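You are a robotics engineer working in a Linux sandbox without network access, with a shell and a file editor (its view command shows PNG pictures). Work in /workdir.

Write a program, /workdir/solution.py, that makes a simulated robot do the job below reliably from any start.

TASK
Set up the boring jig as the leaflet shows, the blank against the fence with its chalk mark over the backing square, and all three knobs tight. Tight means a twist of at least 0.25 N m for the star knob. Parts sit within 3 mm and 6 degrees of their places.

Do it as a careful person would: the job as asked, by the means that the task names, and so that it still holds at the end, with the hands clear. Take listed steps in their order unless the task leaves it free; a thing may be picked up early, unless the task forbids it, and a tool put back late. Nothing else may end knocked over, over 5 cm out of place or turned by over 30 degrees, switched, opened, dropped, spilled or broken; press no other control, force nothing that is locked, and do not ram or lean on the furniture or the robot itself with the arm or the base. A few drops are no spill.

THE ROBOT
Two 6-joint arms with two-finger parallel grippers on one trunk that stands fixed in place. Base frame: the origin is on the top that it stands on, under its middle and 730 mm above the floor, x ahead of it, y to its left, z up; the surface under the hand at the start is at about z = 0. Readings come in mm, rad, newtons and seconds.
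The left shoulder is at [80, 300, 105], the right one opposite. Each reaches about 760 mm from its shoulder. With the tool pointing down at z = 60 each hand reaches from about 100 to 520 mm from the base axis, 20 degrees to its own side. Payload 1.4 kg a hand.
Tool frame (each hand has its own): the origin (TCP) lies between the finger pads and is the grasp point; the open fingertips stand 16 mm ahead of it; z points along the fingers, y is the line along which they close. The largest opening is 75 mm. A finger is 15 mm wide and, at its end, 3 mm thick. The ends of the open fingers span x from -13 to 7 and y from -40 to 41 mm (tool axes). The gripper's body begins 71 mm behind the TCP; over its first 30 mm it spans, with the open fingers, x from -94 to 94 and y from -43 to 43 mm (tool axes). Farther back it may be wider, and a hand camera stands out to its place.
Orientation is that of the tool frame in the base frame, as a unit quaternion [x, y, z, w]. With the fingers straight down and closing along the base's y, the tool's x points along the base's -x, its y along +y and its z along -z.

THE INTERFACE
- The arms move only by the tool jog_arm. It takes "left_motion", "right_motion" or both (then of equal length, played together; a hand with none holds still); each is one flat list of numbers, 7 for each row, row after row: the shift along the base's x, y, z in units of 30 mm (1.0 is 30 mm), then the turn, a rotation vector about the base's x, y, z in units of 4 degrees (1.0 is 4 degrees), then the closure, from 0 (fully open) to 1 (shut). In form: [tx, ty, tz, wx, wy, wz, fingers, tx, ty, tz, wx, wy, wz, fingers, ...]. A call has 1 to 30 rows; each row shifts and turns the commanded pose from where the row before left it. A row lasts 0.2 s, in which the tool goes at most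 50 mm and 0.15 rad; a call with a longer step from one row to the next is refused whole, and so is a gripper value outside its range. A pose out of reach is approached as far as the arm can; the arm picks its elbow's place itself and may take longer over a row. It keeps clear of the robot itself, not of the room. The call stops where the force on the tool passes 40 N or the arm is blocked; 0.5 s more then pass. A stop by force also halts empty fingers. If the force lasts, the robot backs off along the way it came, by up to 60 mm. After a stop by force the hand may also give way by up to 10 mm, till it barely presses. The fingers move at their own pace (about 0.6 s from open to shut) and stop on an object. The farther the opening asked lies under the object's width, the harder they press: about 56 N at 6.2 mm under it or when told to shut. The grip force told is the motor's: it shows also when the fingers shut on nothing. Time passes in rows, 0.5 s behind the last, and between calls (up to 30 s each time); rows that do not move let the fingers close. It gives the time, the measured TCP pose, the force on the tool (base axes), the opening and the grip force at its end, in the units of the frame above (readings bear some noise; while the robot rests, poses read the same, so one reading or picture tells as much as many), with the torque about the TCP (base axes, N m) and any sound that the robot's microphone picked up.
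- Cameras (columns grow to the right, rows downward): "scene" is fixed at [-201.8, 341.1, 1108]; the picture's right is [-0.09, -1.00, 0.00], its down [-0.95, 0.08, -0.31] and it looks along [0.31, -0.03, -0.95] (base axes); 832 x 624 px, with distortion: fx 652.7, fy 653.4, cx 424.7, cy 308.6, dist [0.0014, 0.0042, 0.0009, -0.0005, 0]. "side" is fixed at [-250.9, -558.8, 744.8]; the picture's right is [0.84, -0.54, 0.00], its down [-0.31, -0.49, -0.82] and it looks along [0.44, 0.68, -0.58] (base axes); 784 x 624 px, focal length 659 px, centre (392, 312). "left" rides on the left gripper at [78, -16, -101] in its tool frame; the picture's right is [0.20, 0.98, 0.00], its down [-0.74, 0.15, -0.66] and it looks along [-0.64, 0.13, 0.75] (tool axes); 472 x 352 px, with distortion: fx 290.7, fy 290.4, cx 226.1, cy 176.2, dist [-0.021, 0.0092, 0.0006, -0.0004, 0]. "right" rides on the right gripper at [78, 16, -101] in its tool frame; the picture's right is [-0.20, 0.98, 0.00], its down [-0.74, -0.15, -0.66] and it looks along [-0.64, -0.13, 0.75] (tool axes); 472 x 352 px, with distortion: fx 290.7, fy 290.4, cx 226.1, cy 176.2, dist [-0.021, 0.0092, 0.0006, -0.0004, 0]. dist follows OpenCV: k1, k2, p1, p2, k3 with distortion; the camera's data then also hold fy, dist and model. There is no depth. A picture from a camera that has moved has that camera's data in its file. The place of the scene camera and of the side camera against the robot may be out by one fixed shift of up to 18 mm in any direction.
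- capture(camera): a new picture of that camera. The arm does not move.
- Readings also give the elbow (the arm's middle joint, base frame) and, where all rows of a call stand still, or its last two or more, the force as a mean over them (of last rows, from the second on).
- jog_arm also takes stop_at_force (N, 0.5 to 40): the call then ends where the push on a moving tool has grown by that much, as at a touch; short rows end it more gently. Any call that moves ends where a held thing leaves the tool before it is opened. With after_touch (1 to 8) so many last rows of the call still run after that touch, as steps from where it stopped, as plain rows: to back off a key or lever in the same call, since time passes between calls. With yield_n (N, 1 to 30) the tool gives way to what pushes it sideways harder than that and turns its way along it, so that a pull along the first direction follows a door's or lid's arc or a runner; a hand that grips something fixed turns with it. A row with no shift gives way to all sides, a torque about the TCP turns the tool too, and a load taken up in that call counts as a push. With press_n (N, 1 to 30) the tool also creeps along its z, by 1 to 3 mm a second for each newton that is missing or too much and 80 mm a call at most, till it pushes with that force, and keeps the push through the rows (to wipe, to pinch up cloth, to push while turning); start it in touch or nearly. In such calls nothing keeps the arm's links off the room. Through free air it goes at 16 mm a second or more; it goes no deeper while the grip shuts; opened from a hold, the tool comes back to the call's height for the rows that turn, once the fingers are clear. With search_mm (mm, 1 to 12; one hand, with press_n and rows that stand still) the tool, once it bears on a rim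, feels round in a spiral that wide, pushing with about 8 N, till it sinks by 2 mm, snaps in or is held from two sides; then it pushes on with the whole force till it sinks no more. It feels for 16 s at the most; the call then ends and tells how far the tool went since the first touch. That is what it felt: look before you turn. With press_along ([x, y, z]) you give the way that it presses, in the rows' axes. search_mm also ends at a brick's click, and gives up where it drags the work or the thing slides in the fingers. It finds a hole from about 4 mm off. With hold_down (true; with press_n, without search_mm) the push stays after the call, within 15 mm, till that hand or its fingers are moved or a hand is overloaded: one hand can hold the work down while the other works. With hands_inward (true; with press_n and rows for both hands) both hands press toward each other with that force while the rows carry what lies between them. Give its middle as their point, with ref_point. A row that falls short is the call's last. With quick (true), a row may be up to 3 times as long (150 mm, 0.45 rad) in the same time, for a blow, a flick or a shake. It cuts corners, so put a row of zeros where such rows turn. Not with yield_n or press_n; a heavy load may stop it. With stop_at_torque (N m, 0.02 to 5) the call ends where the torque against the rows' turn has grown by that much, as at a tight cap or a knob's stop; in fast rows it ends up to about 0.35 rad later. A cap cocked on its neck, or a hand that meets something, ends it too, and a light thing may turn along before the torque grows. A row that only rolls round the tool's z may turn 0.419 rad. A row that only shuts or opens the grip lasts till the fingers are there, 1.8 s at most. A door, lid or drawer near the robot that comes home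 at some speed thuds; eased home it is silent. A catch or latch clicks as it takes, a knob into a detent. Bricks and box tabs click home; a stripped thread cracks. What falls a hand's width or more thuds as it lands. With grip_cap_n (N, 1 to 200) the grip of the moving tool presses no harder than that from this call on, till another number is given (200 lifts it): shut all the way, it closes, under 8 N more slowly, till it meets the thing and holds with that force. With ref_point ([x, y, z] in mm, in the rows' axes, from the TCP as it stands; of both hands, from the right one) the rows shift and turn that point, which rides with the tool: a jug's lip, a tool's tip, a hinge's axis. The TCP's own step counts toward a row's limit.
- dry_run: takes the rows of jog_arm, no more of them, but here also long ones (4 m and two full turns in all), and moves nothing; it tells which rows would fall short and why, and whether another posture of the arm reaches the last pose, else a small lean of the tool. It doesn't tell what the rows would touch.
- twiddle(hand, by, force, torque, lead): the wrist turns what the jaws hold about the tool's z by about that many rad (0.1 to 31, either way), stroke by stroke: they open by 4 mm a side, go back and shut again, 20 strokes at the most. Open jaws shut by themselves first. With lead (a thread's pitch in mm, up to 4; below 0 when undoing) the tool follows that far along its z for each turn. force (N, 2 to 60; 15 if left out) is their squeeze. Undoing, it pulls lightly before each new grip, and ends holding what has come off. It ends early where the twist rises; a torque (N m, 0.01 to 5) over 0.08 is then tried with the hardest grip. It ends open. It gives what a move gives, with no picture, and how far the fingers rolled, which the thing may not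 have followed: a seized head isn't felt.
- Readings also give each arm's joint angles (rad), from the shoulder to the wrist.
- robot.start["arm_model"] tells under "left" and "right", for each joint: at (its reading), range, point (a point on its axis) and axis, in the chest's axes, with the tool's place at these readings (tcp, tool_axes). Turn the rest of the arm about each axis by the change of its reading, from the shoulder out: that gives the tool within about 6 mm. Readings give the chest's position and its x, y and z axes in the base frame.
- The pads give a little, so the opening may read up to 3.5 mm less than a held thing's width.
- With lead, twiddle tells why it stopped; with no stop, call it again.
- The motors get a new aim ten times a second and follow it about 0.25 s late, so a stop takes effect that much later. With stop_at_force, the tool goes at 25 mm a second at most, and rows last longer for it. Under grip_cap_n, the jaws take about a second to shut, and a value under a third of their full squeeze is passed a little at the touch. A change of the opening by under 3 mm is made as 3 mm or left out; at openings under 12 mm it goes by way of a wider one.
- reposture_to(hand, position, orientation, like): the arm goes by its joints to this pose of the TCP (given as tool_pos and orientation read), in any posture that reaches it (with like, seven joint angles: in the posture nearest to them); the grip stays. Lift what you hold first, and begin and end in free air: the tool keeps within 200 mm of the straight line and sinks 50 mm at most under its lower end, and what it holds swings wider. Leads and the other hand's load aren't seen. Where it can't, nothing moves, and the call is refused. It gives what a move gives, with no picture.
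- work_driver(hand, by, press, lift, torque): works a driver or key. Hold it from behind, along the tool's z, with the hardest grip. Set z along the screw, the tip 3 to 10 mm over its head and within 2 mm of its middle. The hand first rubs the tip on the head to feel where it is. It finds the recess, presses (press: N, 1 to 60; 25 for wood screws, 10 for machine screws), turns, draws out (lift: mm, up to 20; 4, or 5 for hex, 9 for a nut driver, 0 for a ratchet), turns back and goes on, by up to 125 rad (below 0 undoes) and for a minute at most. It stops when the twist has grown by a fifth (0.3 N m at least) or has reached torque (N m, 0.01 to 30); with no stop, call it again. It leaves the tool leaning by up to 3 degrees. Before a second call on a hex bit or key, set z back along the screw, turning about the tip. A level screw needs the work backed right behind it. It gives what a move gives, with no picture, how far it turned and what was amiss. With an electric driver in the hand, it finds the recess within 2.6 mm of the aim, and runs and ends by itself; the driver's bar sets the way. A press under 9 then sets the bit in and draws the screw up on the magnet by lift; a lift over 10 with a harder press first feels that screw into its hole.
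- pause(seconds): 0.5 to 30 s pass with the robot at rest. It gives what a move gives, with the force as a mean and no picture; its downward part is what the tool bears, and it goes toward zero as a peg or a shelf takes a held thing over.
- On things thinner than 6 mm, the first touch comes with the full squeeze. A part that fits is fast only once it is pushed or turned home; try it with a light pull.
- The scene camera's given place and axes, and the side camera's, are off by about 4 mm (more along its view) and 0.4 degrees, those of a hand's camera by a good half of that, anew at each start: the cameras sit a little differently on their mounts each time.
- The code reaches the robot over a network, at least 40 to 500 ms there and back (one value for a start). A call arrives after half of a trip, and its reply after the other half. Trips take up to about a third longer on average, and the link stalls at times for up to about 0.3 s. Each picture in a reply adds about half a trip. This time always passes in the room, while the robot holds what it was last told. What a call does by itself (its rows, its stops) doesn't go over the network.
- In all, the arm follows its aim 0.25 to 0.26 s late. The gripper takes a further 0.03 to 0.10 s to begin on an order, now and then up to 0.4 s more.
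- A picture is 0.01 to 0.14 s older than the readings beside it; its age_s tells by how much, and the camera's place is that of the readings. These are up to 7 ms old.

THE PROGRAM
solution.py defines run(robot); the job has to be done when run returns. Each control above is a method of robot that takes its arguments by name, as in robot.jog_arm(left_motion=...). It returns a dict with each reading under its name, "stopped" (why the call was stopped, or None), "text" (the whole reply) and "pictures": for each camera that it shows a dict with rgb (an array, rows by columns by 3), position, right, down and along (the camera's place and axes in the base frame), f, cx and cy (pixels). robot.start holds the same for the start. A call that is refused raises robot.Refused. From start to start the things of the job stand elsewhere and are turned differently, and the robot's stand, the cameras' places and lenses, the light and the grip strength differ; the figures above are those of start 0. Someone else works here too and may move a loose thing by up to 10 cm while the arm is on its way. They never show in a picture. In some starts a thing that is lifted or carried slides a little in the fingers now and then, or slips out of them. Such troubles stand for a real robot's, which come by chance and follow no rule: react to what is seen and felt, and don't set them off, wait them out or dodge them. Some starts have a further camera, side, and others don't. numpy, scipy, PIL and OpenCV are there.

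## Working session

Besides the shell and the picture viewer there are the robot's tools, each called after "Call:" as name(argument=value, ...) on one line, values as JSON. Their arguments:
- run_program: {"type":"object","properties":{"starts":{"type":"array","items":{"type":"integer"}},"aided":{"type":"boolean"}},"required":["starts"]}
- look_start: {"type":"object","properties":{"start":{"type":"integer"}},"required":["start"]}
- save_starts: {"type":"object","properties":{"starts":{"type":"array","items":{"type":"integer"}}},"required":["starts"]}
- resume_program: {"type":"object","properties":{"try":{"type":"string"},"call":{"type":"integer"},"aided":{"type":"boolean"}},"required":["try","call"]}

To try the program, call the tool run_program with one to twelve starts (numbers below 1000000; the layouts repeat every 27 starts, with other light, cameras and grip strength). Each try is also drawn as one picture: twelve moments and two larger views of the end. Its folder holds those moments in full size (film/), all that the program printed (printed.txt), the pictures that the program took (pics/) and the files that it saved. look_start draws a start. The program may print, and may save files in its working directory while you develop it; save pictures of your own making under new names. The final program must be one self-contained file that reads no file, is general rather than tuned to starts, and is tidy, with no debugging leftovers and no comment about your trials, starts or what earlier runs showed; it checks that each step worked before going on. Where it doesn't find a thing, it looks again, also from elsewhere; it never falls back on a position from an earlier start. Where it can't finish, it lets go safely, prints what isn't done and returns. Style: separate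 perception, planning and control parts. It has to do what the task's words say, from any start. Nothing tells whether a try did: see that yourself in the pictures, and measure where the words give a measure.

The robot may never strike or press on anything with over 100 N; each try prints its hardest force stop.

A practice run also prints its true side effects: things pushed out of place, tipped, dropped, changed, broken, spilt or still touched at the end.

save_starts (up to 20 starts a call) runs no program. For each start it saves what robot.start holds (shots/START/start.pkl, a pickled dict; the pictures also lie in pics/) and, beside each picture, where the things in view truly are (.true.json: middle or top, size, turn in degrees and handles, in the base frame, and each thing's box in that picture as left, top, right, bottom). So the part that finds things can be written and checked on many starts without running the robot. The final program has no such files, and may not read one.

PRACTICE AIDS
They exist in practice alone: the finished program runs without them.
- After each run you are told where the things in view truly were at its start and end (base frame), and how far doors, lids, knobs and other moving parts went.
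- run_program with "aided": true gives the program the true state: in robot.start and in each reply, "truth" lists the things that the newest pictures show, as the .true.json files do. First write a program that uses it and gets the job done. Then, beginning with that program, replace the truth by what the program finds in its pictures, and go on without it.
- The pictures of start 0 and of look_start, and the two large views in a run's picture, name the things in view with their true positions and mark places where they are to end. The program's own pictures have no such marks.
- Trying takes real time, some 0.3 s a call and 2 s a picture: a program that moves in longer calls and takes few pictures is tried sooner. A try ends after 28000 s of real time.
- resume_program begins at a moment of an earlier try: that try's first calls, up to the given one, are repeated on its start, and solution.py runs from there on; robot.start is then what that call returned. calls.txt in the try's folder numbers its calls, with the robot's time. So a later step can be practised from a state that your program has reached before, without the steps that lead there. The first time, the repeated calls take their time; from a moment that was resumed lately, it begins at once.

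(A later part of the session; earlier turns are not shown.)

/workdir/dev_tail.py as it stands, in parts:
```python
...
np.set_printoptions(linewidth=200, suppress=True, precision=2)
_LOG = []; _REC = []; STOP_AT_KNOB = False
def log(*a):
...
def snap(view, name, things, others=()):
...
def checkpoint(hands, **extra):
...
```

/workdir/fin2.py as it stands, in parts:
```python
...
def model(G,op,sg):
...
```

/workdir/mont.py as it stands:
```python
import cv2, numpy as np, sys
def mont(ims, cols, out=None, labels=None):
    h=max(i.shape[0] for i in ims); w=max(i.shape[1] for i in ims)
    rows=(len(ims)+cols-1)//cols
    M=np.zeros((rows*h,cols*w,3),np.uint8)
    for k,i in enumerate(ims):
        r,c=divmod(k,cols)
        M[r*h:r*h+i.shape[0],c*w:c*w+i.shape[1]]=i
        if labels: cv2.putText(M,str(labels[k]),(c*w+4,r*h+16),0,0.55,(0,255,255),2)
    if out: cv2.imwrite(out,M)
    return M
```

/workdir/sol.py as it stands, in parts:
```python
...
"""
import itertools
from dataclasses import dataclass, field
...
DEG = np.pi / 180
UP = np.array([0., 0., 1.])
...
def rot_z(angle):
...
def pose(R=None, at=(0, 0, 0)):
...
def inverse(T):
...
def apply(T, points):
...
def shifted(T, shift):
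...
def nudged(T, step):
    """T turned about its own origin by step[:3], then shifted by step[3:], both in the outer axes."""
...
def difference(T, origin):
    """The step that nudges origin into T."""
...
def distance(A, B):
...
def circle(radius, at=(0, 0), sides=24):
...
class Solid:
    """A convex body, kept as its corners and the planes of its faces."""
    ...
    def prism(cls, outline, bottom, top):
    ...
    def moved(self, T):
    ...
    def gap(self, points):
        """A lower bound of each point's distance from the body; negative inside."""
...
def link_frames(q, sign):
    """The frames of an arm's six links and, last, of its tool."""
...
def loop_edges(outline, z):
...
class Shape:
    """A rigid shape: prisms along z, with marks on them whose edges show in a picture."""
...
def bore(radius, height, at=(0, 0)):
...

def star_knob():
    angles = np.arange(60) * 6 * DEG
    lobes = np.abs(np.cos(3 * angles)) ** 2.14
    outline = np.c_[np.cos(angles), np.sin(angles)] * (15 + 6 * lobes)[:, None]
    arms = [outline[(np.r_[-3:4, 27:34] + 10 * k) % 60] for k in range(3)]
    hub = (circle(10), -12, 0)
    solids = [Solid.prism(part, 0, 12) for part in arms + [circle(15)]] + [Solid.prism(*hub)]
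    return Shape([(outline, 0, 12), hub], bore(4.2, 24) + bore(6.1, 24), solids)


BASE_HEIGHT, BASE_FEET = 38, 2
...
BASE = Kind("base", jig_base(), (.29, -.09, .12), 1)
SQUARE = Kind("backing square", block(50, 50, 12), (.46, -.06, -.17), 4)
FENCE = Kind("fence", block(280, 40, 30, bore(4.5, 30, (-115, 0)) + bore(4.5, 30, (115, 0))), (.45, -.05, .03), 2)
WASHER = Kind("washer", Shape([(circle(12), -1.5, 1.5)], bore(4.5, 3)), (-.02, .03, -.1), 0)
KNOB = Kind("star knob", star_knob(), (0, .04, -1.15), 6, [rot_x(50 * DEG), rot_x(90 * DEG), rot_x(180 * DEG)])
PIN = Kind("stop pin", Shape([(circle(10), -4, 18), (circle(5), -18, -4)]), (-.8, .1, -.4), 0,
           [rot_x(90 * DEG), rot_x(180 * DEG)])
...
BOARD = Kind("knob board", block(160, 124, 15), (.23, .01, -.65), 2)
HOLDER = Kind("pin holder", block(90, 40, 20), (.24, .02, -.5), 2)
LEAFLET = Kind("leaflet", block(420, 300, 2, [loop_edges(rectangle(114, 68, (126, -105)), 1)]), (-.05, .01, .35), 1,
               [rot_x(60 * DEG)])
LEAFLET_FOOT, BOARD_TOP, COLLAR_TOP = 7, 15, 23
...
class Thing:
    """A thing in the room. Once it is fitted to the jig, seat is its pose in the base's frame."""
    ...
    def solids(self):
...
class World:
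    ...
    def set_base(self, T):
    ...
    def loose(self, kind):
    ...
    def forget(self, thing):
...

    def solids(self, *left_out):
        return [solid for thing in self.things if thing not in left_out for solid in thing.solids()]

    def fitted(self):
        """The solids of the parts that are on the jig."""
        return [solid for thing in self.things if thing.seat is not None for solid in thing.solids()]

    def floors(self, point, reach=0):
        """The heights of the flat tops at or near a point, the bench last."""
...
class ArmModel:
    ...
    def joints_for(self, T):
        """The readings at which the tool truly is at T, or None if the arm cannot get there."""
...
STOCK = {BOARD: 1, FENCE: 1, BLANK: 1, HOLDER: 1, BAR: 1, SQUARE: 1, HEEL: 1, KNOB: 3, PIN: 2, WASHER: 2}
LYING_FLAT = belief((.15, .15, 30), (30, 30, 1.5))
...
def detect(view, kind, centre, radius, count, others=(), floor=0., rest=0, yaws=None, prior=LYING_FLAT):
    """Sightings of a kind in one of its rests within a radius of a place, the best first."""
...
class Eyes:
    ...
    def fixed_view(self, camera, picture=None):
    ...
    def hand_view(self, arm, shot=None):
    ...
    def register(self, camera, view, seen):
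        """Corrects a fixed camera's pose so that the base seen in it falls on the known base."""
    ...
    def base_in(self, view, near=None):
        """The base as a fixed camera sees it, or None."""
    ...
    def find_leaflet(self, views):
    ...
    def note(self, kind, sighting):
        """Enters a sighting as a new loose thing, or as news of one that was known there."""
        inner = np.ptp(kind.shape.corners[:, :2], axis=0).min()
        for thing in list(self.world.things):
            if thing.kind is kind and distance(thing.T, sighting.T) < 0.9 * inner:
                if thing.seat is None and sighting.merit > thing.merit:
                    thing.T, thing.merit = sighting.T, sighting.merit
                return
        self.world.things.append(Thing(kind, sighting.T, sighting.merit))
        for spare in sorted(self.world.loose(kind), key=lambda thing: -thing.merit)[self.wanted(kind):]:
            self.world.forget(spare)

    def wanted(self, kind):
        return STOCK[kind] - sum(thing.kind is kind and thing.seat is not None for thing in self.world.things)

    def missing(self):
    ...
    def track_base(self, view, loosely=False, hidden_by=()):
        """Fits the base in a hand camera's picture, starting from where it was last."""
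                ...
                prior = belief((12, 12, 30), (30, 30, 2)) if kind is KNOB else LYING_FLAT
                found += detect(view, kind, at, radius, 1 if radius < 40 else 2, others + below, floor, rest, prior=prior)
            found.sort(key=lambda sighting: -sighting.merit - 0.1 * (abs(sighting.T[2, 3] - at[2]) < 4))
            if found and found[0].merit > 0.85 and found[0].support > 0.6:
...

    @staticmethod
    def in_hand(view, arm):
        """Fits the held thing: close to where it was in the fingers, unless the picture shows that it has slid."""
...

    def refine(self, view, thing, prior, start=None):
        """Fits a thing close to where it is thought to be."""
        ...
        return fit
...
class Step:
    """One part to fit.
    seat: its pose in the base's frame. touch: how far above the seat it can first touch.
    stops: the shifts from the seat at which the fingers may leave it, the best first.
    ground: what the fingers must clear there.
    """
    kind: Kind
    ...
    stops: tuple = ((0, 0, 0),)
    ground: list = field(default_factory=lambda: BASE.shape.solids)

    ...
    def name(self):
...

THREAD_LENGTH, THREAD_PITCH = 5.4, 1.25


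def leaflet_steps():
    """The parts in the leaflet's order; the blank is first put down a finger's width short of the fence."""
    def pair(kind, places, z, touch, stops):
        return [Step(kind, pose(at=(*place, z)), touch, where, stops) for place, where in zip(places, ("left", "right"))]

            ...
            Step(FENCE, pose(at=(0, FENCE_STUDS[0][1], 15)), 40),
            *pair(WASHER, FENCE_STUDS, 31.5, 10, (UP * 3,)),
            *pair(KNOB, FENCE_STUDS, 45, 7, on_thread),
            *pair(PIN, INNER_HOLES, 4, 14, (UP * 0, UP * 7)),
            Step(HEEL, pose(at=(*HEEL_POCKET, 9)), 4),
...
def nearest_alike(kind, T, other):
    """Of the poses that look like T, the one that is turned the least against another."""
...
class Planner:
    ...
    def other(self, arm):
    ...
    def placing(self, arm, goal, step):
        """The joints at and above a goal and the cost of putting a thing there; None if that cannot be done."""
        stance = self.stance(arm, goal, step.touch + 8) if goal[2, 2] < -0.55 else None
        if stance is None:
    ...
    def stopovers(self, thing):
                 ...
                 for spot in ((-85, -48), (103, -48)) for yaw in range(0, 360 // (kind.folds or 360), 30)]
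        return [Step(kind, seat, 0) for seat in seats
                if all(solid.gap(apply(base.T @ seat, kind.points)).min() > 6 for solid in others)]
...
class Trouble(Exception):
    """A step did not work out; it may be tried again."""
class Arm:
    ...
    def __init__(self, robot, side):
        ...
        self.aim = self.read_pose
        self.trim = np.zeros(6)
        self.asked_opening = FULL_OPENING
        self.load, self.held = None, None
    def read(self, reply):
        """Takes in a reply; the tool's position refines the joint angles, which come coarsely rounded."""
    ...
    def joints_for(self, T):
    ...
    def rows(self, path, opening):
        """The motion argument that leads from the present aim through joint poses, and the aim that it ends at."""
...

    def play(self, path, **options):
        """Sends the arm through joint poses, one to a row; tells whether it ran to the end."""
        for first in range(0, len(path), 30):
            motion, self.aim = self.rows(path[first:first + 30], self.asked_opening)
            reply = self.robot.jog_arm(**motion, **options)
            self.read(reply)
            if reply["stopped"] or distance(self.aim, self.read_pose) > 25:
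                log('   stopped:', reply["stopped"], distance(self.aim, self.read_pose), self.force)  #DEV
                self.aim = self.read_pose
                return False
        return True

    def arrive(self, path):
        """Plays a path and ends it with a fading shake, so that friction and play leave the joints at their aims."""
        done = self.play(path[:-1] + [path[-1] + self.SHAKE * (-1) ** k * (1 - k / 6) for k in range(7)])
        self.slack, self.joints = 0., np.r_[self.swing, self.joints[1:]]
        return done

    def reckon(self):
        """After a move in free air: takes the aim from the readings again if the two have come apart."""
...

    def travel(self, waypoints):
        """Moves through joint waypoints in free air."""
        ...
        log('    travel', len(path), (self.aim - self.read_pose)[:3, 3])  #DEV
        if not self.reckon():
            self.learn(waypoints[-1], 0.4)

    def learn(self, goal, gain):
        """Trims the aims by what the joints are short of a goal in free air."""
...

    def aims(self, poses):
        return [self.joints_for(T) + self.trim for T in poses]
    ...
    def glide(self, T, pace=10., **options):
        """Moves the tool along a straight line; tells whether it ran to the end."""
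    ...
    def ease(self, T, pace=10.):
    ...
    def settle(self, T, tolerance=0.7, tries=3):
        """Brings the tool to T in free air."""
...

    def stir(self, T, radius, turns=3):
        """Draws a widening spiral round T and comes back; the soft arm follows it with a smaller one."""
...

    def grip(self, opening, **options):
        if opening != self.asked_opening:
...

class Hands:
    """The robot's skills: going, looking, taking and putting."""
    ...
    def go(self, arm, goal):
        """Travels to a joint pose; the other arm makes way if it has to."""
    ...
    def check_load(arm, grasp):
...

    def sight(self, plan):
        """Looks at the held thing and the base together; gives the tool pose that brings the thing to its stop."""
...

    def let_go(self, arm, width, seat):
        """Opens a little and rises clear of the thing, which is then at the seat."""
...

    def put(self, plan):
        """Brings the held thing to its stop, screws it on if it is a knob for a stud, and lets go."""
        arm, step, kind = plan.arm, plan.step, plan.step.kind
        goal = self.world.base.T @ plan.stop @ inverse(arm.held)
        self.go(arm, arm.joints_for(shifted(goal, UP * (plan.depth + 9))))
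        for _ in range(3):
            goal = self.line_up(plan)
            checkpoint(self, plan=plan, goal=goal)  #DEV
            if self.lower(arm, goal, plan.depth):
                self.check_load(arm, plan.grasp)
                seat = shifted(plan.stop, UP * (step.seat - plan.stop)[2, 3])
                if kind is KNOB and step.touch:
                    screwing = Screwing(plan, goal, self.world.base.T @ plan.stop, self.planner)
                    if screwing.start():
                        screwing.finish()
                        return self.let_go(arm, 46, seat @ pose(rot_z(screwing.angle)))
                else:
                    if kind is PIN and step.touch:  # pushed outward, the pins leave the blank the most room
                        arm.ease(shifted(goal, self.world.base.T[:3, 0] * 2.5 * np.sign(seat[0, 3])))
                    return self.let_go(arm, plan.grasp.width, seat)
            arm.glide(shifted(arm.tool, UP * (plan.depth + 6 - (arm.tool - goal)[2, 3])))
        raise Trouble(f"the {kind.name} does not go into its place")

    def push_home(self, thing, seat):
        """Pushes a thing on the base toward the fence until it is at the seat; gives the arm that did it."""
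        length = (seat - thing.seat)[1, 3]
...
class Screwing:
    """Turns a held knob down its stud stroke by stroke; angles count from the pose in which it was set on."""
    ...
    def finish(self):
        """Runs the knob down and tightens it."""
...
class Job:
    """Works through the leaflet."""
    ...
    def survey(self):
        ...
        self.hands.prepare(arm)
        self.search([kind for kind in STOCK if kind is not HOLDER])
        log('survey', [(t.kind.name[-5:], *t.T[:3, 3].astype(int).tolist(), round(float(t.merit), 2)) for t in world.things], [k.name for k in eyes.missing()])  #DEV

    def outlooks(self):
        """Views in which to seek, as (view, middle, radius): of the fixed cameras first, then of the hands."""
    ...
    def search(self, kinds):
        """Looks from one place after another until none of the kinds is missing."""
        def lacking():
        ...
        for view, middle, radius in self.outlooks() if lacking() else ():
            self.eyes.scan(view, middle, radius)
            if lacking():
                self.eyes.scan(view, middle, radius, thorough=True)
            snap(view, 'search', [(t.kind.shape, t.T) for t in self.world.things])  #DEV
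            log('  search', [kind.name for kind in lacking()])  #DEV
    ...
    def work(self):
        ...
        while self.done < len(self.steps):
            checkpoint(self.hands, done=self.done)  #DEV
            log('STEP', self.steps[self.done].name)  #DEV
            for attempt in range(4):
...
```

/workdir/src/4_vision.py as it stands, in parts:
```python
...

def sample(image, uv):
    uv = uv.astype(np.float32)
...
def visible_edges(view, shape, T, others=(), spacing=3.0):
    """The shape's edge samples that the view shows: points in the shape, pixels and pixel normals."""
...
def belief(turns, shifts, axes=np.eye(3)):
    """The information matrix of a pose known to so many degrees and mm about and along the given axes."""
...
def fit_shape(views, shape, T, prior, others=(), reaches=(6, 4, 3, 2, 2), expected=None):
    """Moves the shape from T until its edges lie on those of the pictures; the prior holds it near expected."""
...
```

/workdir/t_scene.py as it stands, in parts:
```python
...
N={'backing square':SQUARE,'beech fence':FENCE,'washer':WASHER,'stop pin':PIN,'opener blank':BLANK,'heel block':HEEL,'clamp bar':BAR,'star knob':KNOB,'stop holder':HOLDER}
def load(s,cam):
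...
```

```bash
cd /workdir; cat runs/020*/log.txt | cut -c1-400
```

```text
41/113 gauge [-0.1  -4.56 10.14] [-2.2  2.3  2.3] [ 0.28 -1.28  1.86]
43/116     settle [ 0.98 -0.21  0.2 ] [-0.25  0.02  0.04 -0.14 -0.04 -0.12]
44/119     settle [-0.27 -0.37  0.32] [-0.2   0.18 -0.14 -0.1  -0.04 -0.14]
45/121 TRY (0, 0) [-0.41  0.24 14.68] [-0.09 -0.11  7.46] [ 1.4  1.4 -0.2]
47/124   out [ 0.16 -0.6  16.19] [1.42 0.78 0.93] [-0.2   0.12 -0.12 -0.08 -0.11 -0.21]
48/127     settle [ 0.16  1.06 -0.1 ] [-0.2   0.12 -0.12 -0.08 -0.11 -0.21]
49/129     settle [ 0.44 -0.17  0.73] [-0.28  0.1  -0.1  -0.14 -0.01 -0.29]
50/131     settle [ 0.53  1.24 -0.15] [-0.21  0.02 -0.15 -0.12  0.05 -0.19]
51/134 TRY (0, 0) [ 1.19 -0.56 15.15] [-1.14 -0.2   8.69] [ 0.3 -0.2 -0.1]
53/137   out [-0.58 -0.27 16.74] [1.76 1.34 0.63] [-0.39  0.15 -0.24 -0.1   0.04 -0.27]
54/140     settle [-0.32 -1.15 -0.87] [-0.39  0.15 -0.24 -0.1   0.04 -0.27]
55/142     settle [ 0.12 -0.12  0.51] [-0.23  0.15 -0.12 -0.22  0.03 -0.24]
56/144 TRY (1.2, 0) [ 1.04 -0.15 14.49] [ 1.32 -0.16 11.16] [-0.2  0.3  2.9]
57/162   search 17.4 [ 0.75 -1.01  8.69] [1.9 0.1 6.7] None ["left joints allow a turn about the tool's z of: [3.84, -0.524]", 'the left tool went since the first touch: [-0.4, 0.0, -1.9]']
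58/163   stop [ 1.15 -0.82  9.4 ] [-0.6 -0.7 -0.1] stopped in row 2 (left hand): the force on the tool changed by as much as was asked; the commanded pose now lies on the row's line, as far along as the tool got
60/166   out [-1.75  1.58 15.91] [-0.2  -0.6   1.28] [-0.28  0.18 -0.2  -0.13 -0.06 -0.24]
61/168     settle [-0.42 -1.98  1.02] [-0.28  0.18 -0.2  -0.13 -0.06 -0.24]
62/171     settle [-1.12 -0.78  0.5 ] [-0.07 -0.03 -0.13 -0.08 -0.18 -0.02]
63/173     settle [-0.17 -0.36  0.75] [-0.05 -0.15 -0.07  0.03 -0.28 -0.03]
64/175 TRY (-1.2, 0) [-1.6   0.14 14.25] [-0.79 -0.35  8.96] [ 1.3  1.2 -0.5]
66/179   out [ 0.45 -0.51 16.5 ] [ 0.86 -0.27  2.05] [-0.01 -0.19 -0.15  0.17 -0.3   0.03]
67/181     settle [0.21 0.16 0.19] [-0.01 -0.19 -0.15  0.17 -0.3   0.03]
68/184 TRY (0, 1.5) [ 0.12  1.26 14.81] [0.29 0.63 9.4 ] [-0.6 -0.8 -1.5]
70/187   out [-0.75 -0.79 16.84] [ 1.26 -1.36  1.82] [ 0.   -0.14 -0.23  0.21 -0.25 -0.03]
71/189     settle [ 2.    0.22 -0.68] [ 0.   -0.14 -0.23  0.21 -0.25 -0.03]
72/192     settle [ 0.4   0.13 -0.35] [-0.01  0.08 -0.33  0.02 -0.26  0.05]
73/194 TRY (2, -2) [ 2.08 -2.43 15.35] [ 1.77 -1.78 13.76] [ 1.6 -0.1  3.9]
74/203   search 9.4 [-0.31  0.1   2.34] [-0.2 -0.5  0.2] stopped in row 1 (left hand): it sank and bears again, or is held from two sides; the commanded pose is now the measured one ["left joints allow a turn about the tool's z of: [3.665, -0.524]", 'the left tool went since the first touch: [2.4, 2.7, -11.5]', 'stopped in row 1 (left hand): it sank and bears again, or is held from two sides; the 
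75/205   stop [-0.63  0.26  2.25] [ 0.3 -0.4  0.7] stopped in row 2 (left hand): the force on the tool changed by as much as was asked; the commanded pose now lies on the row's line, as far along as the tool got
77/208   out [-1.53  2.03 18.28] [-0.13 -1.92 -0.23] [-0.03  0.16 -0.34 -0.04 -0.27  0.01]
78/210     settle [-1.89 -0.75 -1.08] [-0.03  0.16 -0.34 -0.04 -0.27  0.01]
79/213     settle [-1.2  -0.88 -0.2 ] [ 0.09  0.16 -0.19  0.04 -0.22  0.06]
80/215     settle [0.25 0.02 0.77] [ 0.19  0.08 -0.08  0.06 -0.23 -0.06]
81/217 TRY (-2.5, 1) [-2.52  0.72 14.22] [-2.46  1.39 13.29] [-1.2 -0.1  4.3]
82/235   search 17.4 [-3.05 -0.09 14.17] [-0.8  0.   8.5] None ["left joints allow a turn about the tool's z of: [3.84, -0.524]", 'the left tool went since the first touch: [-0.8, 0.3, 1.4]']
83/236   stop [-2.75  0.16 15.43] [-0.5 -0.4  0.2] stopped in row 2 (left hand): the force on the tool changed by as much as was asked; the commanded pose now lies on the row's line, as far along as the tool got
85/239   out [ 0.16 -0.77 15.57] [ 1.03 -1.19  2.16] [ 0.14 -0.03 -0.09  0.07 -0.3   0.  ]
86/241     settle [-0.08  0.32  0.19] [ 0.14 -0.03 -0.09  0.07 -0.3   0.  ]
87/244 TRY (0, 0) [ 0.28  0.05 14.81] [-0.08  0.4   8.58] [ 1.3 -1.1  1.4]
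89/247   out [-0.09  0.32 16.29] [-0.11 -1.24  1.56] [ 0.02 -0.04 -0.09  0.08 -0.4  -0.07]
90/248 reposture [ 1.17  0.11 16.67] [ 0.02 -0.48  1.15]
91/251   out [ 0.98 -1.01 17.55] [ 1.19 -0.15  0.3 ]
```

```bash
cd /workdir
grep -h "stopped\|torque" runs/016_start24/log.txt | cut -c1-420 | tail -5
python3 - <<'E'
import re
def sub(path, old, new, count=1):
    s=open(path).read(); assert old in s, (path, old[:60]); open(path,'w').write(s.replace(old,new,count))
def between(path, a, b, new):
    s=open(path).read(); i=s.index(a); j=s.index(b,i) if b else len(s); open(path,'w').write(s[:i]+new+s[j:])
open('/workdir/ed.py','w').write('''def sub(path, old, new, count=1):
    path='/workdir/src/'+path+'.py'; s=open(path).read(); assert old in s, (path, old[:60]); open(path,'w').write(s.replace(old,new,count))
def between(path, a, b, new):
    path='/workdir/src/'+path+'.py'; s=open(path).read(); i=s.index(a); j=s.index(b,i) if b else len(s); open(path,'w').write(s[:i]+new+s[j:])
''')
E
python3 - <<'E'
import sys; sys.path.insert(0,'/workdir')
from ed import *
# ---- arm
sub('9_arm','''        self.trim = np.zeros(6)
''','''        self.trim, self.lessons = np.zeros(6), 0
''')
between('9_arm','    def play(','    def arrive(','''    def play(self, path, **options):
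        """Sends the arm through joint poses, one to a row; tells whether it ran to the end."""
        for first in range(0, len(path), 30):
            part, start = path[first:first + 30], self.aim_joints
            motion, self.aim = self.rows(part, self.asked_opening)
            reply = self.robot.jog_arm(**motion, **options)
            self.read(reply)
            if reply["stopped"] or distance(self.aim, self.read_pose) > 25:
                log('   stopped:', reply["stopped"], distance(self.aim, self.read_pose), self.force)  #DEV
                if reply["stopped"] and "measured one" in reply["stopped"]:
                    self.aim = self.read_pose
                else:  # the aim has stayed on the path, as far along it as the arm got
                    trail = np.vstack([np.linspace(a, b, 10) for a, b in zip([start, *part], part)])
                    q = min(trail, key=lambda q: np.linalg.norm(q - self.trim - self.joints))
                    self.aim = link_frames(q, self.sign)[6]
                return False
        return True

''')
between('9_arm','    def reckon(','    def travel(','')
sub('9_arm','''        if not self.reckon():
            self.learn(waypoints[-1], 0.4)
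''','''        self.lessons = 0
        self.learn(waypoints[-1])
''')
between('9_arm','    def learn(','    def aims(','''    def learn(self, goal):
        """Trims the aims by what the joints are short of a goal in free air, more warily each time."""
        if distance(self.aim, self.read_pose) > 12:
            log('   adrift', (self.aim - self.read_pose)[:3, 3], self.force)  #DEV
            self.aim, self.trim, self.lessons = self.read_pose, np.zeros(6), 0
        else:
            change = (goal - self.joints) * max(1 / (self.lessons + 1.6), 0.25)
            self.trim = np.clip(self.trim + np.clip(change, -0.6 * DEG, 0.6 * DEG), -1.5 * DEG, 1.5 * DEG)
            self.lessons += 1

''')
sub('9_arm','''            if not self.reckon():
                self.learn(self.joints_for(T), 0.6)
''','''            self.learn(self.joints_for(T))
''')
between('9_arm','    def stir(','    def grip(','')
# ---- things
sub('3_things','''Shape([(circle(12), -1.5, 1.5)], bore(4.5, 3))''','''washer()''')
sub('3_things','''def star_knob():''','''def washer():
    """Its side mirrors the surroundings, so only the edges of its top count."""
    return Shape([], [loop_edges(circle(r), 1.5) for r in (11.8, 4.7)], [Solid.prism(circle(12), -1.5, 1.5)])


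def star_knob():''')
# ---- vision
sub('4_vision','''def sample(image, uv):''','''    def without(self, things, others=()):
        """A copy in which the edges of known things are hidden too, so that they cannot be taken for another's."""
        view = copy.copy(self)
        marks = np.zeros_like(self.hidden)
        for thing in things:
            u, v = np.round(visible_edges(self, thing.kind.shape, thing.T, others, 1)[1]).astype(int).T
            marks[v, u] = 1
        view.hidden = self.hidden | cv2.dilate(marks, np.ones((4, 4), np.uint8))
        return view


def sample(image, uv):''')
s=open('/workdir/src/4_vision.py').read().replace('1, -1)\n\n\n    def without','1, -1)\n\n    def without'); open('/workdir/src/4_vision.py','w').write(s)
sub('0_head','import itertools','import copy\nimport itertools')
between('7_eyes','    @staticmethod\n    def in_hand','    def refine(','''    def in_hand(self, view, arm):
        """Fits the held thing: close to where it was in the fingers, unless the picture shows that it has slid."""
        tool, shape = arm.tool, arm.load.kind.shape
        expected, axes = tool @ arm.held, tool[:3, :3]
        view = view.without(self.world.jig(), [solid.moved(expected) for solid in shape.solids])
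        fit = fit_shape([view], shape, expected, belief((.3, .5, .3), (.5, .3, .4), axes), reaches=(4, 3, 2, 2))
        log('  in hand', fit.support, fit.count, axes.T @ difference(fit.T, expected)[3:], np.degrees(axes.T @ difference(fit.T, expected)[:3]))  #DEV
        if fit.support > 0.58 and distance(fit.T, expected) < 1:
            return fit

        def worth(option):
            return option.support * min(1, option.count / max(fit.count, 1))

        starts = [tool @ nudged(arm.held, np.array([0, tilt * DEG, 0, dx, 0, dz]))
                  for dx, dz, tilt in itertools.product((0, -4, 4), (0, -3, 3, 7), (0, -7, 7, -16, 16))]
        slid = max((fit_shape([view], shape, start, belief((.4, 5, .4), (2, .3, 2), axes), reaches=(6, 4, 2.5, 2, 2))
                    for start in starts), key=lambda option: worth(option) - 0.3 * np.linalg.norm(difference(option.T, expected)[:3]))
        log('  or slid', slid.support, slid.count, axes.T @ difference(slid.T, expected)[3:], np.degrees(axes.T @ difference(slid.T, expected)[:3]))  #DEV
        return slid if worth(slid) > fit.support + 0.13 else fit

''')
sub('3_things','''    def fitted(self):''','''    def jig(self):
        """The base and the parts that are on it."""
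        return [thing for thing in self.things if thing is self.base or thing.seat is not None]

    def fitted(self):''')
# ---- skills
between('A_skills','    def sight(','    def let_go(','''    def goal(self, plan):
        """The tool pose that brings the held thing to its stop."""
        return self.world.base.T @ plan.stop @ inverse(plan.arm.held)

    def sight(self, plan, closely=True):
        """Looks at the base and, if closely, at how the thing lies in the fingers."""
        arm = plan.arm
        self.check_load(arm, plan.grasp)
        kind, view = arm.load.kind, self.eyes.hand_view(arm)
        arm.load.T = arm.tool @ arm.held
        if not self.eyes.track_base(view, hidden_by=arm.load.solids()):
            raise Trouble(f"the place of the {kind.name} does not show clearly")
        if closely:
            fit = self.eyes.in_hand(view, arm)
            if fit.support > 0.3:
                arm.held = nearest_alike(kind, inverse(arm.tool) @ fit.T, arm.held)
        snap(view, 'sight', [(kind.shape, arm.tool @ arm.held), (BASE.shape, self.world.base.T)], self.world.fitted())  #DEV

    def gauge(self, plan):
        """Sets the held thing down just beside its place; the touch tells how far it is from the camera."""
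        arm, goal = plan.arm, self.goal(plan)
        aside = goal[:3, 1] * np.copysign(4.5, -goal[:3, 1] @ self.world.base.T[:3, 1])
        arm.ease(shifted(goal, aside + UP * (plan.depth + 5)))
        for level in (-5, -10):
            arm.ease(shifted(goal, aside + UP * (plan.depth + level)), 4)
            rise = plan.depth - (arm.tool - goal)[2, 3]
            log('    gauge', rise, (arm.tool - goal)[:3, 3] - aside, arm.force)  #DEV
            if rise < -level - 2:
                ray = apply(arm.tool, arm.model.mount[:3, 3] - arm.held[:3, 3]) - arm.tool[:3, 3]
                arm.held = inverse(arm.tool) @ shifted(arm.tool @ arm.held, ray * (rise - 0.2) / ray[2])
                break
        arm.glide(shifted(arm.tool, UP * 5))

    def enter(self, plan, offsets):
        """Pecks at one spot after another until the held thing sinks past its first touch; tells whether it did."""
        arm, depth = plan.arm, plan.depth
        for i, offset in enumerate(offsets):
            goal = self.goal(plan)
            aside = offset[0] * np.cross(goal[:3, 1], UP) + offset[1] * goal[:3, 1]
            arm.settle(shifted(goal, aside + UP * (depth + 3)), 0.6 if i else 1.5, 2)
            if not i:
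                self.sight(plan, closely=False)
                goal = self.goal(plan)
                if np.abs(arm.tool - shifted(goal, aside))[:2, 3].max() > 0.5:
                    arm.settle(shifted(goal, aside + UP * (depth + 3)), 0.6, 2)
            arm.ease(shifted(goal, aside + UP * (depth - 5)), 4)
            log('    peck', offset, (arm.tool - goal)[:3, 3] - UP * depth, arm.force)  #DEV
            if depth - (arm.tool - goal)[2, 3] > min(2.5, 0.6 * depth):
                return True
            arm.glide(shifted(arm.tool, UP * 4))
        return False

    def lower(self, plan):
        """Lowers a thing that has entered its place; tells whether it came near enough to its stop."""
        arm, goal = plan.arm, self.goal(plan)
        for _ in range(int(plan.depth / 8) + 3):
            before = (arm.tool - goal)[2, 3]
            if before < 0.6:
                break
            arm.ease(shifted(goal, UP * max(before - 9, -3)), 4)
            log('    lower', (arm.tool - goal)[:3, 3], arm.force)  #DEV
            if before - (arm.tool - goal)[2, 3] < 0.3:
                break
        return (arm.tool - goal)[2, 3] < plan.step.leeway

''')
between('A_skills','    def put(','    def push_home(','''    def put(self, plan):
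        """Brings the held thing to its stop, screws it on if it is a knob for a stud, and lets go."""
        arm, step, kind = plan.arm, plan.step, plan.step.kind
        seat = shifted(plan.stop, UP * (step.seat - plan.stop)[2, 3])
        self.go(arm, arm.joints_for(shifted(self.goal(plan), UP * (plan.depth + LOOK_RISE))))
        for offsets in PECKS:
            checkpoint(self, plan=plan)  #DEV
            self.sight(plan)
            if step.touch and kind.shape.radius < 60:
                self.gauge(plan)
            if (not step.touch or self.enter(plan, offsets)) and self.lower(plan):
                self.check_load(arm, plan.grasp)
                if kind is KNOB and step.touch:
                    screwing = Screwing(plan, self.goal(plan), self.world.base.T @ plan.stop, self.planner)
                    if screwing.start():
                        screwing.finish()
                        return self.let_go(arm, 46, seat @ pose(rot_z(screwing.angle)))
                else:
                    if kind is PIN and step.touch:  # pushed outward, the pins leave the blank the most room
                        arm.ease(shifted(self.goal(plan), self.world.base.T[:3, 0] * 2.5 * np.sign(seat[0, 3])))
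                    return self.let_go(arm, plan.grasp.width, seat)
            arm.ease(shifted(arm.tool, UP * (plan.depth + LOOK_RISE - (arm.tool - self.goal(plan))[2, 3])))
        raise Trouble(f"the {kind.name} does not go into its place")

''')
sub('A_skills','''class Hands:''','''# Where to try a part that does not go in at once, round by round: along and across the fingers' faces.
PECKS = (((0, 0), (0, 0), (.9, 0), (-.9, 0)), ((0, 0), (0, .9), (0, -.9), (1.7, 0), (-1.7, 0)),
         ((0, 0), (1, 1), (-1, -1), (1, -1), (-1, 1)), ((0, 0), (2.6, 0), (-2.6, 0), (0, 1.7), (0, -1.7)))


class Hands:''')
# ---- planning
sub('8_planning','''    stops: the shifts from the seat at which the fingers may leave it, the best first.
''','''    stops: the shifts from the seat at which the fingers may leave it, the best first.
    leeway: how far above its stop it may be let go.
''')
sub('8_planning','''    ground: list''','''    leeway: float = 2.
    ground: list''')
sub('8_planning','''THREAD_LENGTH, THREAD_PITCH = 5.4, 1.25
''','''THREAD_LENGTH, THREAD_PITCH = 5.4, 1.25
LOOK_RISE = 13  # how far above its first touch a held part is looked at
''')
sub('8_planning','''def pair(kind, places, z, touch, stops):
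        return [Step(kind, pose(at=(*place, z)), touch, where, stops) for place, where in zip(places, ("left", "right"))]''','''def pair(kind, places, z, touch, *rest):
        return [Step(kind, pose(at=(*place, z)), touch, where, *rest) for place, where in zip(places, ("left", "right"))]''')
sub('8_planning','(UP * 3,))','(UP * 3,), 4)')
sub('8_planning','(UP * 0, UP * 7))','(UP * 0, UP * 7), 3)')
sub('8_planning','step.touch + 8)','step.touch + LOOK_RISE)')
sub('8_planning','Step(kind, seat, 0) for seat','Step(kind, seat, 0, leeway=5) for seat')
# ---- job
sub('B_job','''            checkpoint(self.hands, done=self.done)  #DEV
''','''            if self.done in SKIP:  #DEV
                self.done += 1  #DEV
                continue  #DEV
            checkpoint(self.hands, done=self.done)  #DEV
''')
E
sed -i 's/^_LOG = \[\]; _REC = \[\]; STOP_AT_KNOB = False/_LOG = []; _REC = []; SKIP = ()/' dev_tail.py; python3 build.py offline
```

```text
258/563    stopped: stopped in row 21 (left hand): the torque grew by the amount asked; the commanded pose is now the measured one 2.09 [-1.6 -0.1  0.3]
258/563 stroke 10 knob [ 0.91  0.36 -0.12] ang -145.0 F [-1.6 -0.1  0.3] T [-0.01  0.04 -0.08] open 36.7 stopped in row 21 (left hand): the torque grew by the amount asked; the commanded pose is now the measured one ["left joints allow a turn about the tool's z of: [1.571, -2.443]"]
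2258 lines
```

```bash
cd /workdir && cat t_scene.py; cat t_plan.py; cat runs/017_start5/log.txt | grep -v "calibrat\|travel" | cut -c1-250 | head -40
```

```text
from sol import *
import pickle,json,sys,time
from mont import mont
N={'backing square':SQUARE,'beech fence':FENCE,'washer':WASHER,'stop pin':PIN,'opener blank':BLANK,'heel block':HEEL,'clamp bar':BAR,'star knob':KNOB,'stop holder':HOLDER}
def load(s,cam):
    d=pickle.load(open('shots/%d/start.pkl'%s,'rb'))
    if cam not in d['pictures']: return None,None
    p=d['pictures'][cam]; v=View(p,camera_pose(p))
    for side,sg in SIDES.items():
        F=link_frames(np.delete(d[side+'_joint angles'],2),sg)
        v.hide_balls(arm_balls(F,sg),8); v.hide_solids([x.moved(F[6]) for x in finger_solids(75)+[PALM]],15)
    v.hide_solids(STAND,8); v.bench_colour=bench_colour(v,[])
    return v,json.load(open('shots/%d/pics/000_%s.true.json'%(s,cam)))['things']
if __name__=='__main__':
  ims=[]
  for s in range(0,40):
    v,tr=load(s,'scene'); t=time.time()
    out=[]
    for k in (BASE,BOARD,FENCE):
        c=best_matches(v,k,resting_poses(k,k.rests[0],(300,150),yaws=(-1.9,-1.25) if k is not BOARD else None),(200,600),2)
        sc,T=best_matches(v,k,resting_poses(k,k.rests[0],c[0][1][:3,3],yaws=(-1.9,-1.25) if k is not BOARD else None),20)[0]
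        f=fit_shape([v],k.shape,T,belief((.5,.5,30),(30,30,5)),reaches=(4,3,2,2)); out.append((k.shape,f.T))
        print(s if k is BASE else '',k.name,'%.2f %.2f %.2f %.2f'%(c[0][0],c[1][0],sc,f.support),show(f.T)[[0,1,5]].round(),end=' ')
    B=out[0][1]; k=LEAFLET; T=shifted(B,(290,0,0))
    for r in (160,30): sc,T=best_matches(v,k,resting_poses(k,k.rests[1],T[:3,3],yaws=(-1.75,-1.4)),r)[0]
    f=fit_shape([v],k.shape,T,belief((2,2,30),(30,30,5)),reaches=(6,4,3,2,2)); out.append((k.shape,f.T))
    print('leaf %.2f %.2f'%(sc,f.support),(f.T[:3,3]-B[:3,3]).round(),np.degrees(np.arctan2(f.T[1,0],f.T[0,0])).round(),np.degrees(np.arccos(f.T[2,2])).round(),round(time.time()-t,1))
    ims.append(cv2.resize(overlay(v,out,1),(480,360),interpolation=cv2.INTER_AREA))
  mont(ims[:16],4,'v/a.png')
from t_scene import *
from sol import *
import sol,time
sol.log=lambda *a:None
class R: pass
Arm.may_reach=lambda s,a,q,o: Planner([s],None).clearance(s,q,o,GUARDED,floor=-100,other_arm=False)>0
def truth_world(s):
    d=pickle.load(open('shots/%d/start.pkl'%s,'rb')); r=R(); r.start=d
    arms=[Arm(r,x) for x in SIDES]; w=World(); eyes=Eyes(r,arms,w)
    v=eyes.fixed_view('scene',d['pictures']['scene']); B=eyes.base_in(v)
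    T=pose(rot_z(-np.pi/2),(228 if B[0,3]<253 else 278,round(B[1,3]/50)*50,36)); w.set_base(T); eyes.register('scene',v,B); eyes.find_leaflet([v]); sol.STOCK.copy(); eyes.missing=lambda:[BOARD]; eyes.scan(v)
    seen=[]
    for ss in (s,s+27):
      for cam in ('scene','side','left','right'):
        try: tr=json.load(open('shots/%d/pics/000_%s.true.json'%(ss,cam)))['things']
        except Exception: continue
        for t in tr:
            k=N.get(t['name'])
            if k is None or any(np.linalg.norm(np.subtract(t['centre'],c))<8 for c in seen): continue
            seen.append(t['centre']); yaw=t['yaw']*DEG+(np.pi/2 if k is BAR else 0)
            w.things.append(Thing(k,pose(rot_z(yaw)@rot_x(t['tilt']*DEG),t['centre'])))
    return arms,w
if __name__=='__main__':
  for s in map(int,sys.argv[1:]):
    arms,w=truth_world(s); pl=Planner(arms,w); out=[]; t0=time.time()
    arms[0].model.calibrated=True
    for st in leaflet_steps():
        if st.kind is BLANK: st.seat=shifted(st.seat,(0,-9,0))
        done=False
        for th in sorted(w.loose(st.kind),key=lambda t:-t.T[2,2]):
            txt=''
            for k in range(3):
                th.T=tidied(th.kind,th.T)
                p=pl.next_move(th,st)
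                if p is None: break
                p.arm.model.calibrated=True
                txt+='%s%+d/%.1f '%(p.arm.side[0],p.grasp.pitch,p.cost); th.T=w.base.T@p.seat
                if p.step is st: th.seat=p.seat; done=True; break
            if done: break
        out.append(st.kind.name.split()[-1][:4]+':'+(txt.strip() if done else 'NONE' if w.loose(st.kind) else '?'))
    print(s,w.base.T[:2,3],' | '.join(out),round(time.time()-t0),flush=True)
0/0 leaflet 0.85 0.74 [546.36  27.99 137.62  46.99 -46.27 -80.16]
19/56 mount 0.83 [-1.44 -0.49  1.22  0.18  0.02 -0.03]
19/56 survey [('base', 216, 3, 38, 1.0), ('aflet', 527, 29, 137, 1.0), ('board', 263, 270, 7, 1.0), ('fence', 357, -17, 14, 1.34), ('blank', 213, -299, 10, 1.11), ('older', 146, 238, 9, 1.17), ('p bar', 353, -318, 6, 1.36), ('quare', 368, -135, 5, 0.
19/56 STEP backing square
19/56  plan left 24 2.79 65 True 12.0
22/71   refine backing square 0.15 47 [ 0.21 -3.88  0.11 -0.    0.    1.83]
22/71   examine backing square [0.48 0.36 0.51] [ -2.72 -22.58  -2.35   0.01  -0.01   0.26]
22/71   examine backing square [0.8  0.5  0.62 0.57 0.43 0.51] [ -2.06 -34.96  -2.66   0.01   0.01   0.62]
22/71   examine fence [0.38 0.81 0.5 ] [-0.47 -1.9  -0.69  0.16  0.05  0.04]
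22/71   examine heel block [1.06 0.65 0.63] [ 0.73 -5.19 -3.02 -0.05 -0.02  0.14]
22/71 TROUBLE the backing square is not under the hand
24/78   examine backing square [0.48 0.28 0.74] [-1.18 35.4   8.7  -0.   -0.07 -0.82]
24/78   examine backing square [0.52 0.58 0.34 0.32 0.19 0.76] [-88.41  44.8   41.21  -0.1   -0.03  -3.27]
24/78   examine fence [1.11 0.65 0.76] [-0.79 -1.46 -0.89  0.08 -0.11 -0.03]
24/78  plan left 0 2.92 59 True 12.0
27/90   refine backing square 0.08 188 [-0.38 -0.04 -0.31 -0.   -0.04  1.96]
27/90   examine backing square [0.46 0.4  0.44] [ 8.1   7.08  0.8   0.08 -0.07 -0.05]
27/90   examine backing square [0.46 0.4  0.44 0.17 0.21 0.32] [ 8.1   7.08  0.8   0.08 -0.07 -0.05]
27/90 TROUBLE the backing square is not where it was
30/101   search []
30/101  plan left 24 2.77 65 True 12.0
33/111   refine backing square 0.37 54 [ 1.15  0.03  0.13 -0.04 -0.02 -3.13]
33/111   examine backing square [0.76 0.47 0.63] [ -1.36 -32.95  -3.45   0.     0.02   0.58]
33/111   examine fence [0.36 0.75 0.51] [ 0.51 -0.   -0.36  0.01  0.16  0.03]
33/111   examine heel block [0.96 0.59 0.62] [-0.26  1.37  0.   -0.01  0.03 -1.81]
33/111 TROUBLE the backing square is not under the hand
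35/118   examine backing square [0.49 0.29 0.76] [-1.78 34.4   9.38  0.01 -0.09 -0.75]
35/118   examine backing square [0.51 0.56 0.35 0.35 0.21 0.73] [-88.82  43.4   41.48  -0.1   -0.03  -3.32]
35/118   examine fence [1.1  0.64 0.75] [ 0.39  0.49 -0.13 -0.    0.   -0.06]
35/118  plan left 0 3.15 59 True 12.0
38/130   refine backing square 0.09 189 [-0.2   0.52 -0.17  0.   -0.03  0.49]
38/130   examine backing square [0.38 0.33 0.44] [ 7.2   5.51  0.96  0.1   0.   -0.11]
38/130   examine backing square [0.38 0.33 0.44 0.23 0.24 0.37] [ 7.2   5.51  0.96  0.1   0.   -0.11]
38/130 TROUBLE the backing square is not where it was
38/130 Traceback (most recent call last):
  File "solution.py", line 2203, in run
    _run(Rec(robot))
    ~~~~^^^^^^^^^^^^
  File "solution.py", line 2145, in run
    Job(robot).work()
```

```bash
cd /workdir && python3 - <<'E'
from ed import *
between('7_eyes','    def scan(','    def track_base(','''    def search_on(self, view, kind, floor, at, radius, count, rest=0, prior=LYING_FLAT, sought=None):
        """Sightings of a kind on the top at one height; what is known for sure is not taken for it."""
        world = self.world
        ground = BASE if floor > COLLAR_TOP else BOARD if floor > 0 else None
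        sure = [thing for thing in world.things if thing is not sought and (
            thing.seat is not None or thing.kind not in (kind, ground, HOLDER) and thing.merit > 0.8)]
        others = [solid for thing in sure if thing.seat is None or thing.kind is not SQUARE for solid in thing.solids()]
        if ground is BASE:
            view = view.without(world.jig())
        return [sighting for sighting in detect(view, kind, at, radius, count, others, floor, rest, prior=prior)
                if kind is BOARD or -3 < floor - world.floors(sighting.T[:3, 3], 5)[0] < 12
                or floor == 0 and len(world.floors(sighting.T[:3, 3], -5)) == 1]

    def scan(self, view, centre=None, radius=(310, 480), thorough=False):
        """Looks all over a picture for the things that are missing; if thorough, in every rest and on every top."""
        world = self.world
        centre = world.base.T[:3, 3] + (0, 30, 0) if centre is None else centre
        for kind in self.missing():
            boards = [board.T[:3, 3] for board in world.loose(BOARD)]
            places = [(0., centre, radius)] if thorough or kind is not WASHER else []
            places += [(COLLAR_TOP, at, 85) for at in boards if kind is WASHER]
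            places += [(BOARD_TOP, at, 85) for at in boards if kind is KNOB or (thorough and kind.shape.radius < 70)]
            places += [(BASE_HEIGHT, world.base.T[:3, 3], (90, 150))] if thorough and kind not in (BOARD, HOLDER) else []
            for rest, place in itertools.product(range(len(kind.rests) if thorough else 1), places):
                for sighting in self.search_on(view, kind, *place, STOCK[kind] + 2, rest):
                    if sighting.merit > (0.6 if thorough else 0.45):
                        self.note(kind, sighting)

''')
between('7_eyes','''        others = [solid for other in self.world.things for solid in other.solids()
                  if other.kind is LEAFLET''','''        floors = self.world.floors(at, radius)''','')
between('7_eyes','''                below = [] if floor''','''            found.sort(''','''                prior = belief((12, 12, 30), (30, 30, 2)) if kind is KNOB else LYING_FLAT
                found += self.search_on(view, kind, floor, at, radius, 1 if radius < 40 else 2, rest, prior, thing)
''')
E
python3 build.py offline; cat > t_sv.py <<'E'
from t_scene import *
import sol
sol.log=lambda *a:None
class R: pass
def truths(s):
    out=[]
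    for ss in (s%27,s%27+27):
      for cam in ('scene','side','left','right'):
        try: tr=json.load(open('shots/%d/pics/000_%s.true.json'%(ss,cam)))['things']
        except Exception: continue
        for t in tr:
            if t['name'] in N and not any(np.linalg.norm(np.subtract(t['centre'],c['centre']))<8 for c in out): out.append(t)
    return out
def first(s):
    r=R(); r.start=pickle.load(open('shots/%d/start.pkl'%s,'rb')); job=Job(r); eyes,world=job.eyes,job.world; views=[]
    for camera in eyes.fixed_cameras:
        view = eyes.fixed_view(camera, r.start["pictures"][camera])
        seen = eyes.base_in(view, world.base and world.base.T)
        if seen is not None:
            if world.base is None: world.set_base(pose(rot_z(-np.pi/2),(228 if seen[0,3]<253 else 278,round(seen[1,3]/50)*50 if abs(seen[1,3]-round(seen[1,3]/50)*50)<20 else seen[1,3],38)))
            eyes.register(camera, view, seen); views.append(view)
    eyes.find_leaflet(views)
    for view in views: eyes.scan(view)
    return job,views
if __name__=='__main__':
  for s in range(int(sys.argv[1]),int(sys.argv[2])):
    t0=time.time(); job,views=first(s); tr=truths(s); res=[]
    for stage in (0,1):
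        if stage:
            for v in views: job.eyes.scan(v,thorough=True)
        bad=[]
        for th in job.world.things:
            if th.kind in N.values():
                c=[t for t in tr if N[t['name']] is th.kind]
                d=min([np.linalg.norm(th.T[:2,3]-t['centre'][:2]) for t in c] or [999])
                if d>14: bad.append('%s(%d,%d,%d m%.2f%s)'%(th.kind.name.split()[-1],*th.T[:3,3],th.merit,'?' if len(c)<STOCK[th.kind] else ''))
        res.append('false %s miss %s'%(bad,[k.name.split()[-1] for k in job.eyes.missing()]))
    print(s,len(views),res[0],'||',res[1] if res[1]!=res[0] else '=',round(time.time()-t0),flush=True)
E
(python3 t_sv.py 0 20 > o1.txt & python3 t_sv.py 20 40 > o2.txt; wait); cat o1.txt o2.txt
```

```text
2264 lines
0 2 false ['holder(23,490,9 m0.82?)'] miss [] || = 12
1 2 false [] miss [] || = 11
2 2 false [] miss ['holder', 'pin'] || = 30
3 2 false ['holder(207,685,9 m1.08?)'] miss [] || = 10
4 2 false ['fence(407,154,14 m0.80)', 'holder(208,397,9 m0.60?)'] miss [] || = 11
5 2 false [] miss [] || = 11
6 2 false ['holder(207,384,9 m0.76?)'] miss ['knob'] || false ['holder(207,384,9 m0.76?)'] miss [] 56
7 2 false ['fence(430,477,14 m0.78)', 'holder(207,685,9 m0.98?)'] miss [] || = 9
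8 2 false [] miss [] || = 13
9 2 false [] miss [] || = 11
10 2 false [] miss ['knob'] || false [] miss [] 31
11 2 false ['holder(157,535,9 m1.14?)'] miss [] || = 11
12 2 false [] miss ['holder', 'pin'] || false ['pin(503,308,9 m1.05)'] miss ['holder'] 29
13 2 false [] miss [] || = 11
14 2 false [] miss [] || = 12
15 2 false ['holder(207,435,9 m0.93?)'] miss [] || = 12
16 2 false [] miss ['knob', 'pin'] || = 71
17 2 false [] miss ['knob'] || = 48
18 2 false [] miss [] || = 9
19 2 false ['pin(463,520,17 m0.45)'] miss [] || = 10
20 2 false [] miss ['knob'] || = 58
21 2 false [] miss ['knob', 'pin'] || false ['pin(144,200,9 m0.84)'] miss ['knob'] 67
22 2 false ['holder(207,388,9 m0.82?)'] miss [] || = 8
23 2 false [] miss [] || = 11
24 2 false ['holder(207,585,9 m1.16?)', 'square(429,491,5 m0.84)'] miss [] || = 11
25 2 false ['holder(207,436,9 m1.06?)'] miss [] || = 12
26 2 false ['holder(77,520,9 m0.79?)'] miss [] || = 13
27 2 false ['holder(25,489,10 m1.11?)'] miss [] || = 9
28 2 false [] miss [] || = 12
29 2 false [] miss ['holder', 'washer'] || = 13
30 2 false ['holder(207,684,10 m0.96?)'] miss [] || = 8
31 2 false ['fence(407,157,15 m0.85)', 'holder(207,386,9 m0.93?)'] miss [] || = 11
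32 2 false [] miss [] || = 11
33 2 false ['holder(208,391,9 m0.61?)', 'knob(415,417,11 m0.50)'] miss ['pin'] || false ['holder(208,391,9 m0.61?)', 'knob(415,417,11 m0.50)', 'pin(400,563,10 m1.26)'] miss [] 26
34 1 false ['fence(428,485,15 m0.84)', 'holder(206,685,9 m0.96?)'] miss [] || = 10
35 2 false [] miss [] || = 12
36 2 false [] miss [] || = 9
37 2 false [] miss ['knob'] || false [] miss [] 33
38 2 false ['holder(157,534,9 m1.26?)'] miss [] || = 10
39 2 false [] miss ['holder'] || = 14
```

```bash
cd /workdir && python3 - <<'E'
from ed import *
sub('7_eyes','''            thing.seat is not None or thing.kind not in (kind, ground, HOLDER) and thing.merit > 0.8)]''','''            thing.seat is not None or (thing.kind not in (ground, HOLDER) and thing.merit > 0.8
                                       and thing.kind.shape.radius > kind.shape.radius))]''')
sub('7_eyes','''    def scan(self, view, centre=None, radius=(310, 480), thorough=False):
        """Looks all over a picture for the things that are missing; if thorough, in every rest and on every top."""''','''    def scan(self, view, kinds, centre=None, radius=(310, 480), thorough=False):
        """Looks all over a picture for things of some kinds; if thorough, in every rest and on every top."""''')
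sub('7_eyes','''        for kind in self.missing():
            boards''','''        for kind in kinds:
            boards''')
between('7_eyes','''        for thing in list(self.world.things):
            if thing.kind is kind and distance''','''    def wanted(''','''        same = [thing for thing in self.world.things if thing.kind is kind and distance(thing.T, sighting.T) < 0.9 * inner]
        if any(thing.seat is not None or thing.merit > sighting.merit for thing in same):
            return
        thing = same[0] if same else Thing(kind, sighting.T)
        thing.T, thing.merit = sighting.T, sighting.merit
        self.world.things += [] if same else [thing]
        for spare in sorted(self.world.loose(kind), key=lambda thing: -thing.merit)[self.wanted(kind):]:
            self.world.forget(spare)
        self.world.forget_within(thing)

''')
sub('3_things','''    def solids(self, *left_out):''','''    def forget_within(self, thing):
        """Forgets the smaller loose things that were thought to be where this one is."""
        if thing in self.things and thing.kind is not HOLDER and thing.merit > 0.8:
            self.things = [other for other in self.things if other.seat is not None
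                           or other.kind.shape.radius >= thing.kind.shape.radius
                           or thing.solids()[0].gap(other.T[:3, 3]) > -2]

    def solids(self, *left_out):''')
sub('B_job','''            eyes.scan(view)
''','''            eyes.scan(view, eyes.missing())
''')
sub('B_job','''        self.search([kind for kind in STOCK if kind is not HOLDER])
''','''        for view, _, _ in itertools.islice(self.outlooks(), len(views)):
            eyes.scan(view, STOCK)
        self.search([kind for kind in STOCK if kind is not HOLDER])
''')
sub('B_job','''            self.eyes.scan(view, middle, radius)
            if lacking():
                self.eyes.scan(view, middle, radius, thorough=True)
''','''            self.eyes.scan(view, self.eyes.missing(), middle, radius)
            self.eyes.scan(view, lacking(), middle, radius, thorough=True)
''')
E
sed -i 's/eyes.scan(view)$/eyes.scan(view,eyes.missing())/; s/job.eyes.scan(v,thorough=True)/job.eyes.scan(v,job.eyes.missing(),thorough=True)/' t_sv.py
python3 build.py; python3 t_sv.py 24 25; (while true; do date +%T; top -bn1 | sed -n 8,11p | awk '{print $9,$12}' | tr '\n' ' '; echo; sleep 60; done > top.txt 2>&1 &)
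```

```text
2274 lines
24 2 false ['holder(207,585,9 m1.16?)', 'square(429,491,5 m0.84)'] miss [] || = 8
```

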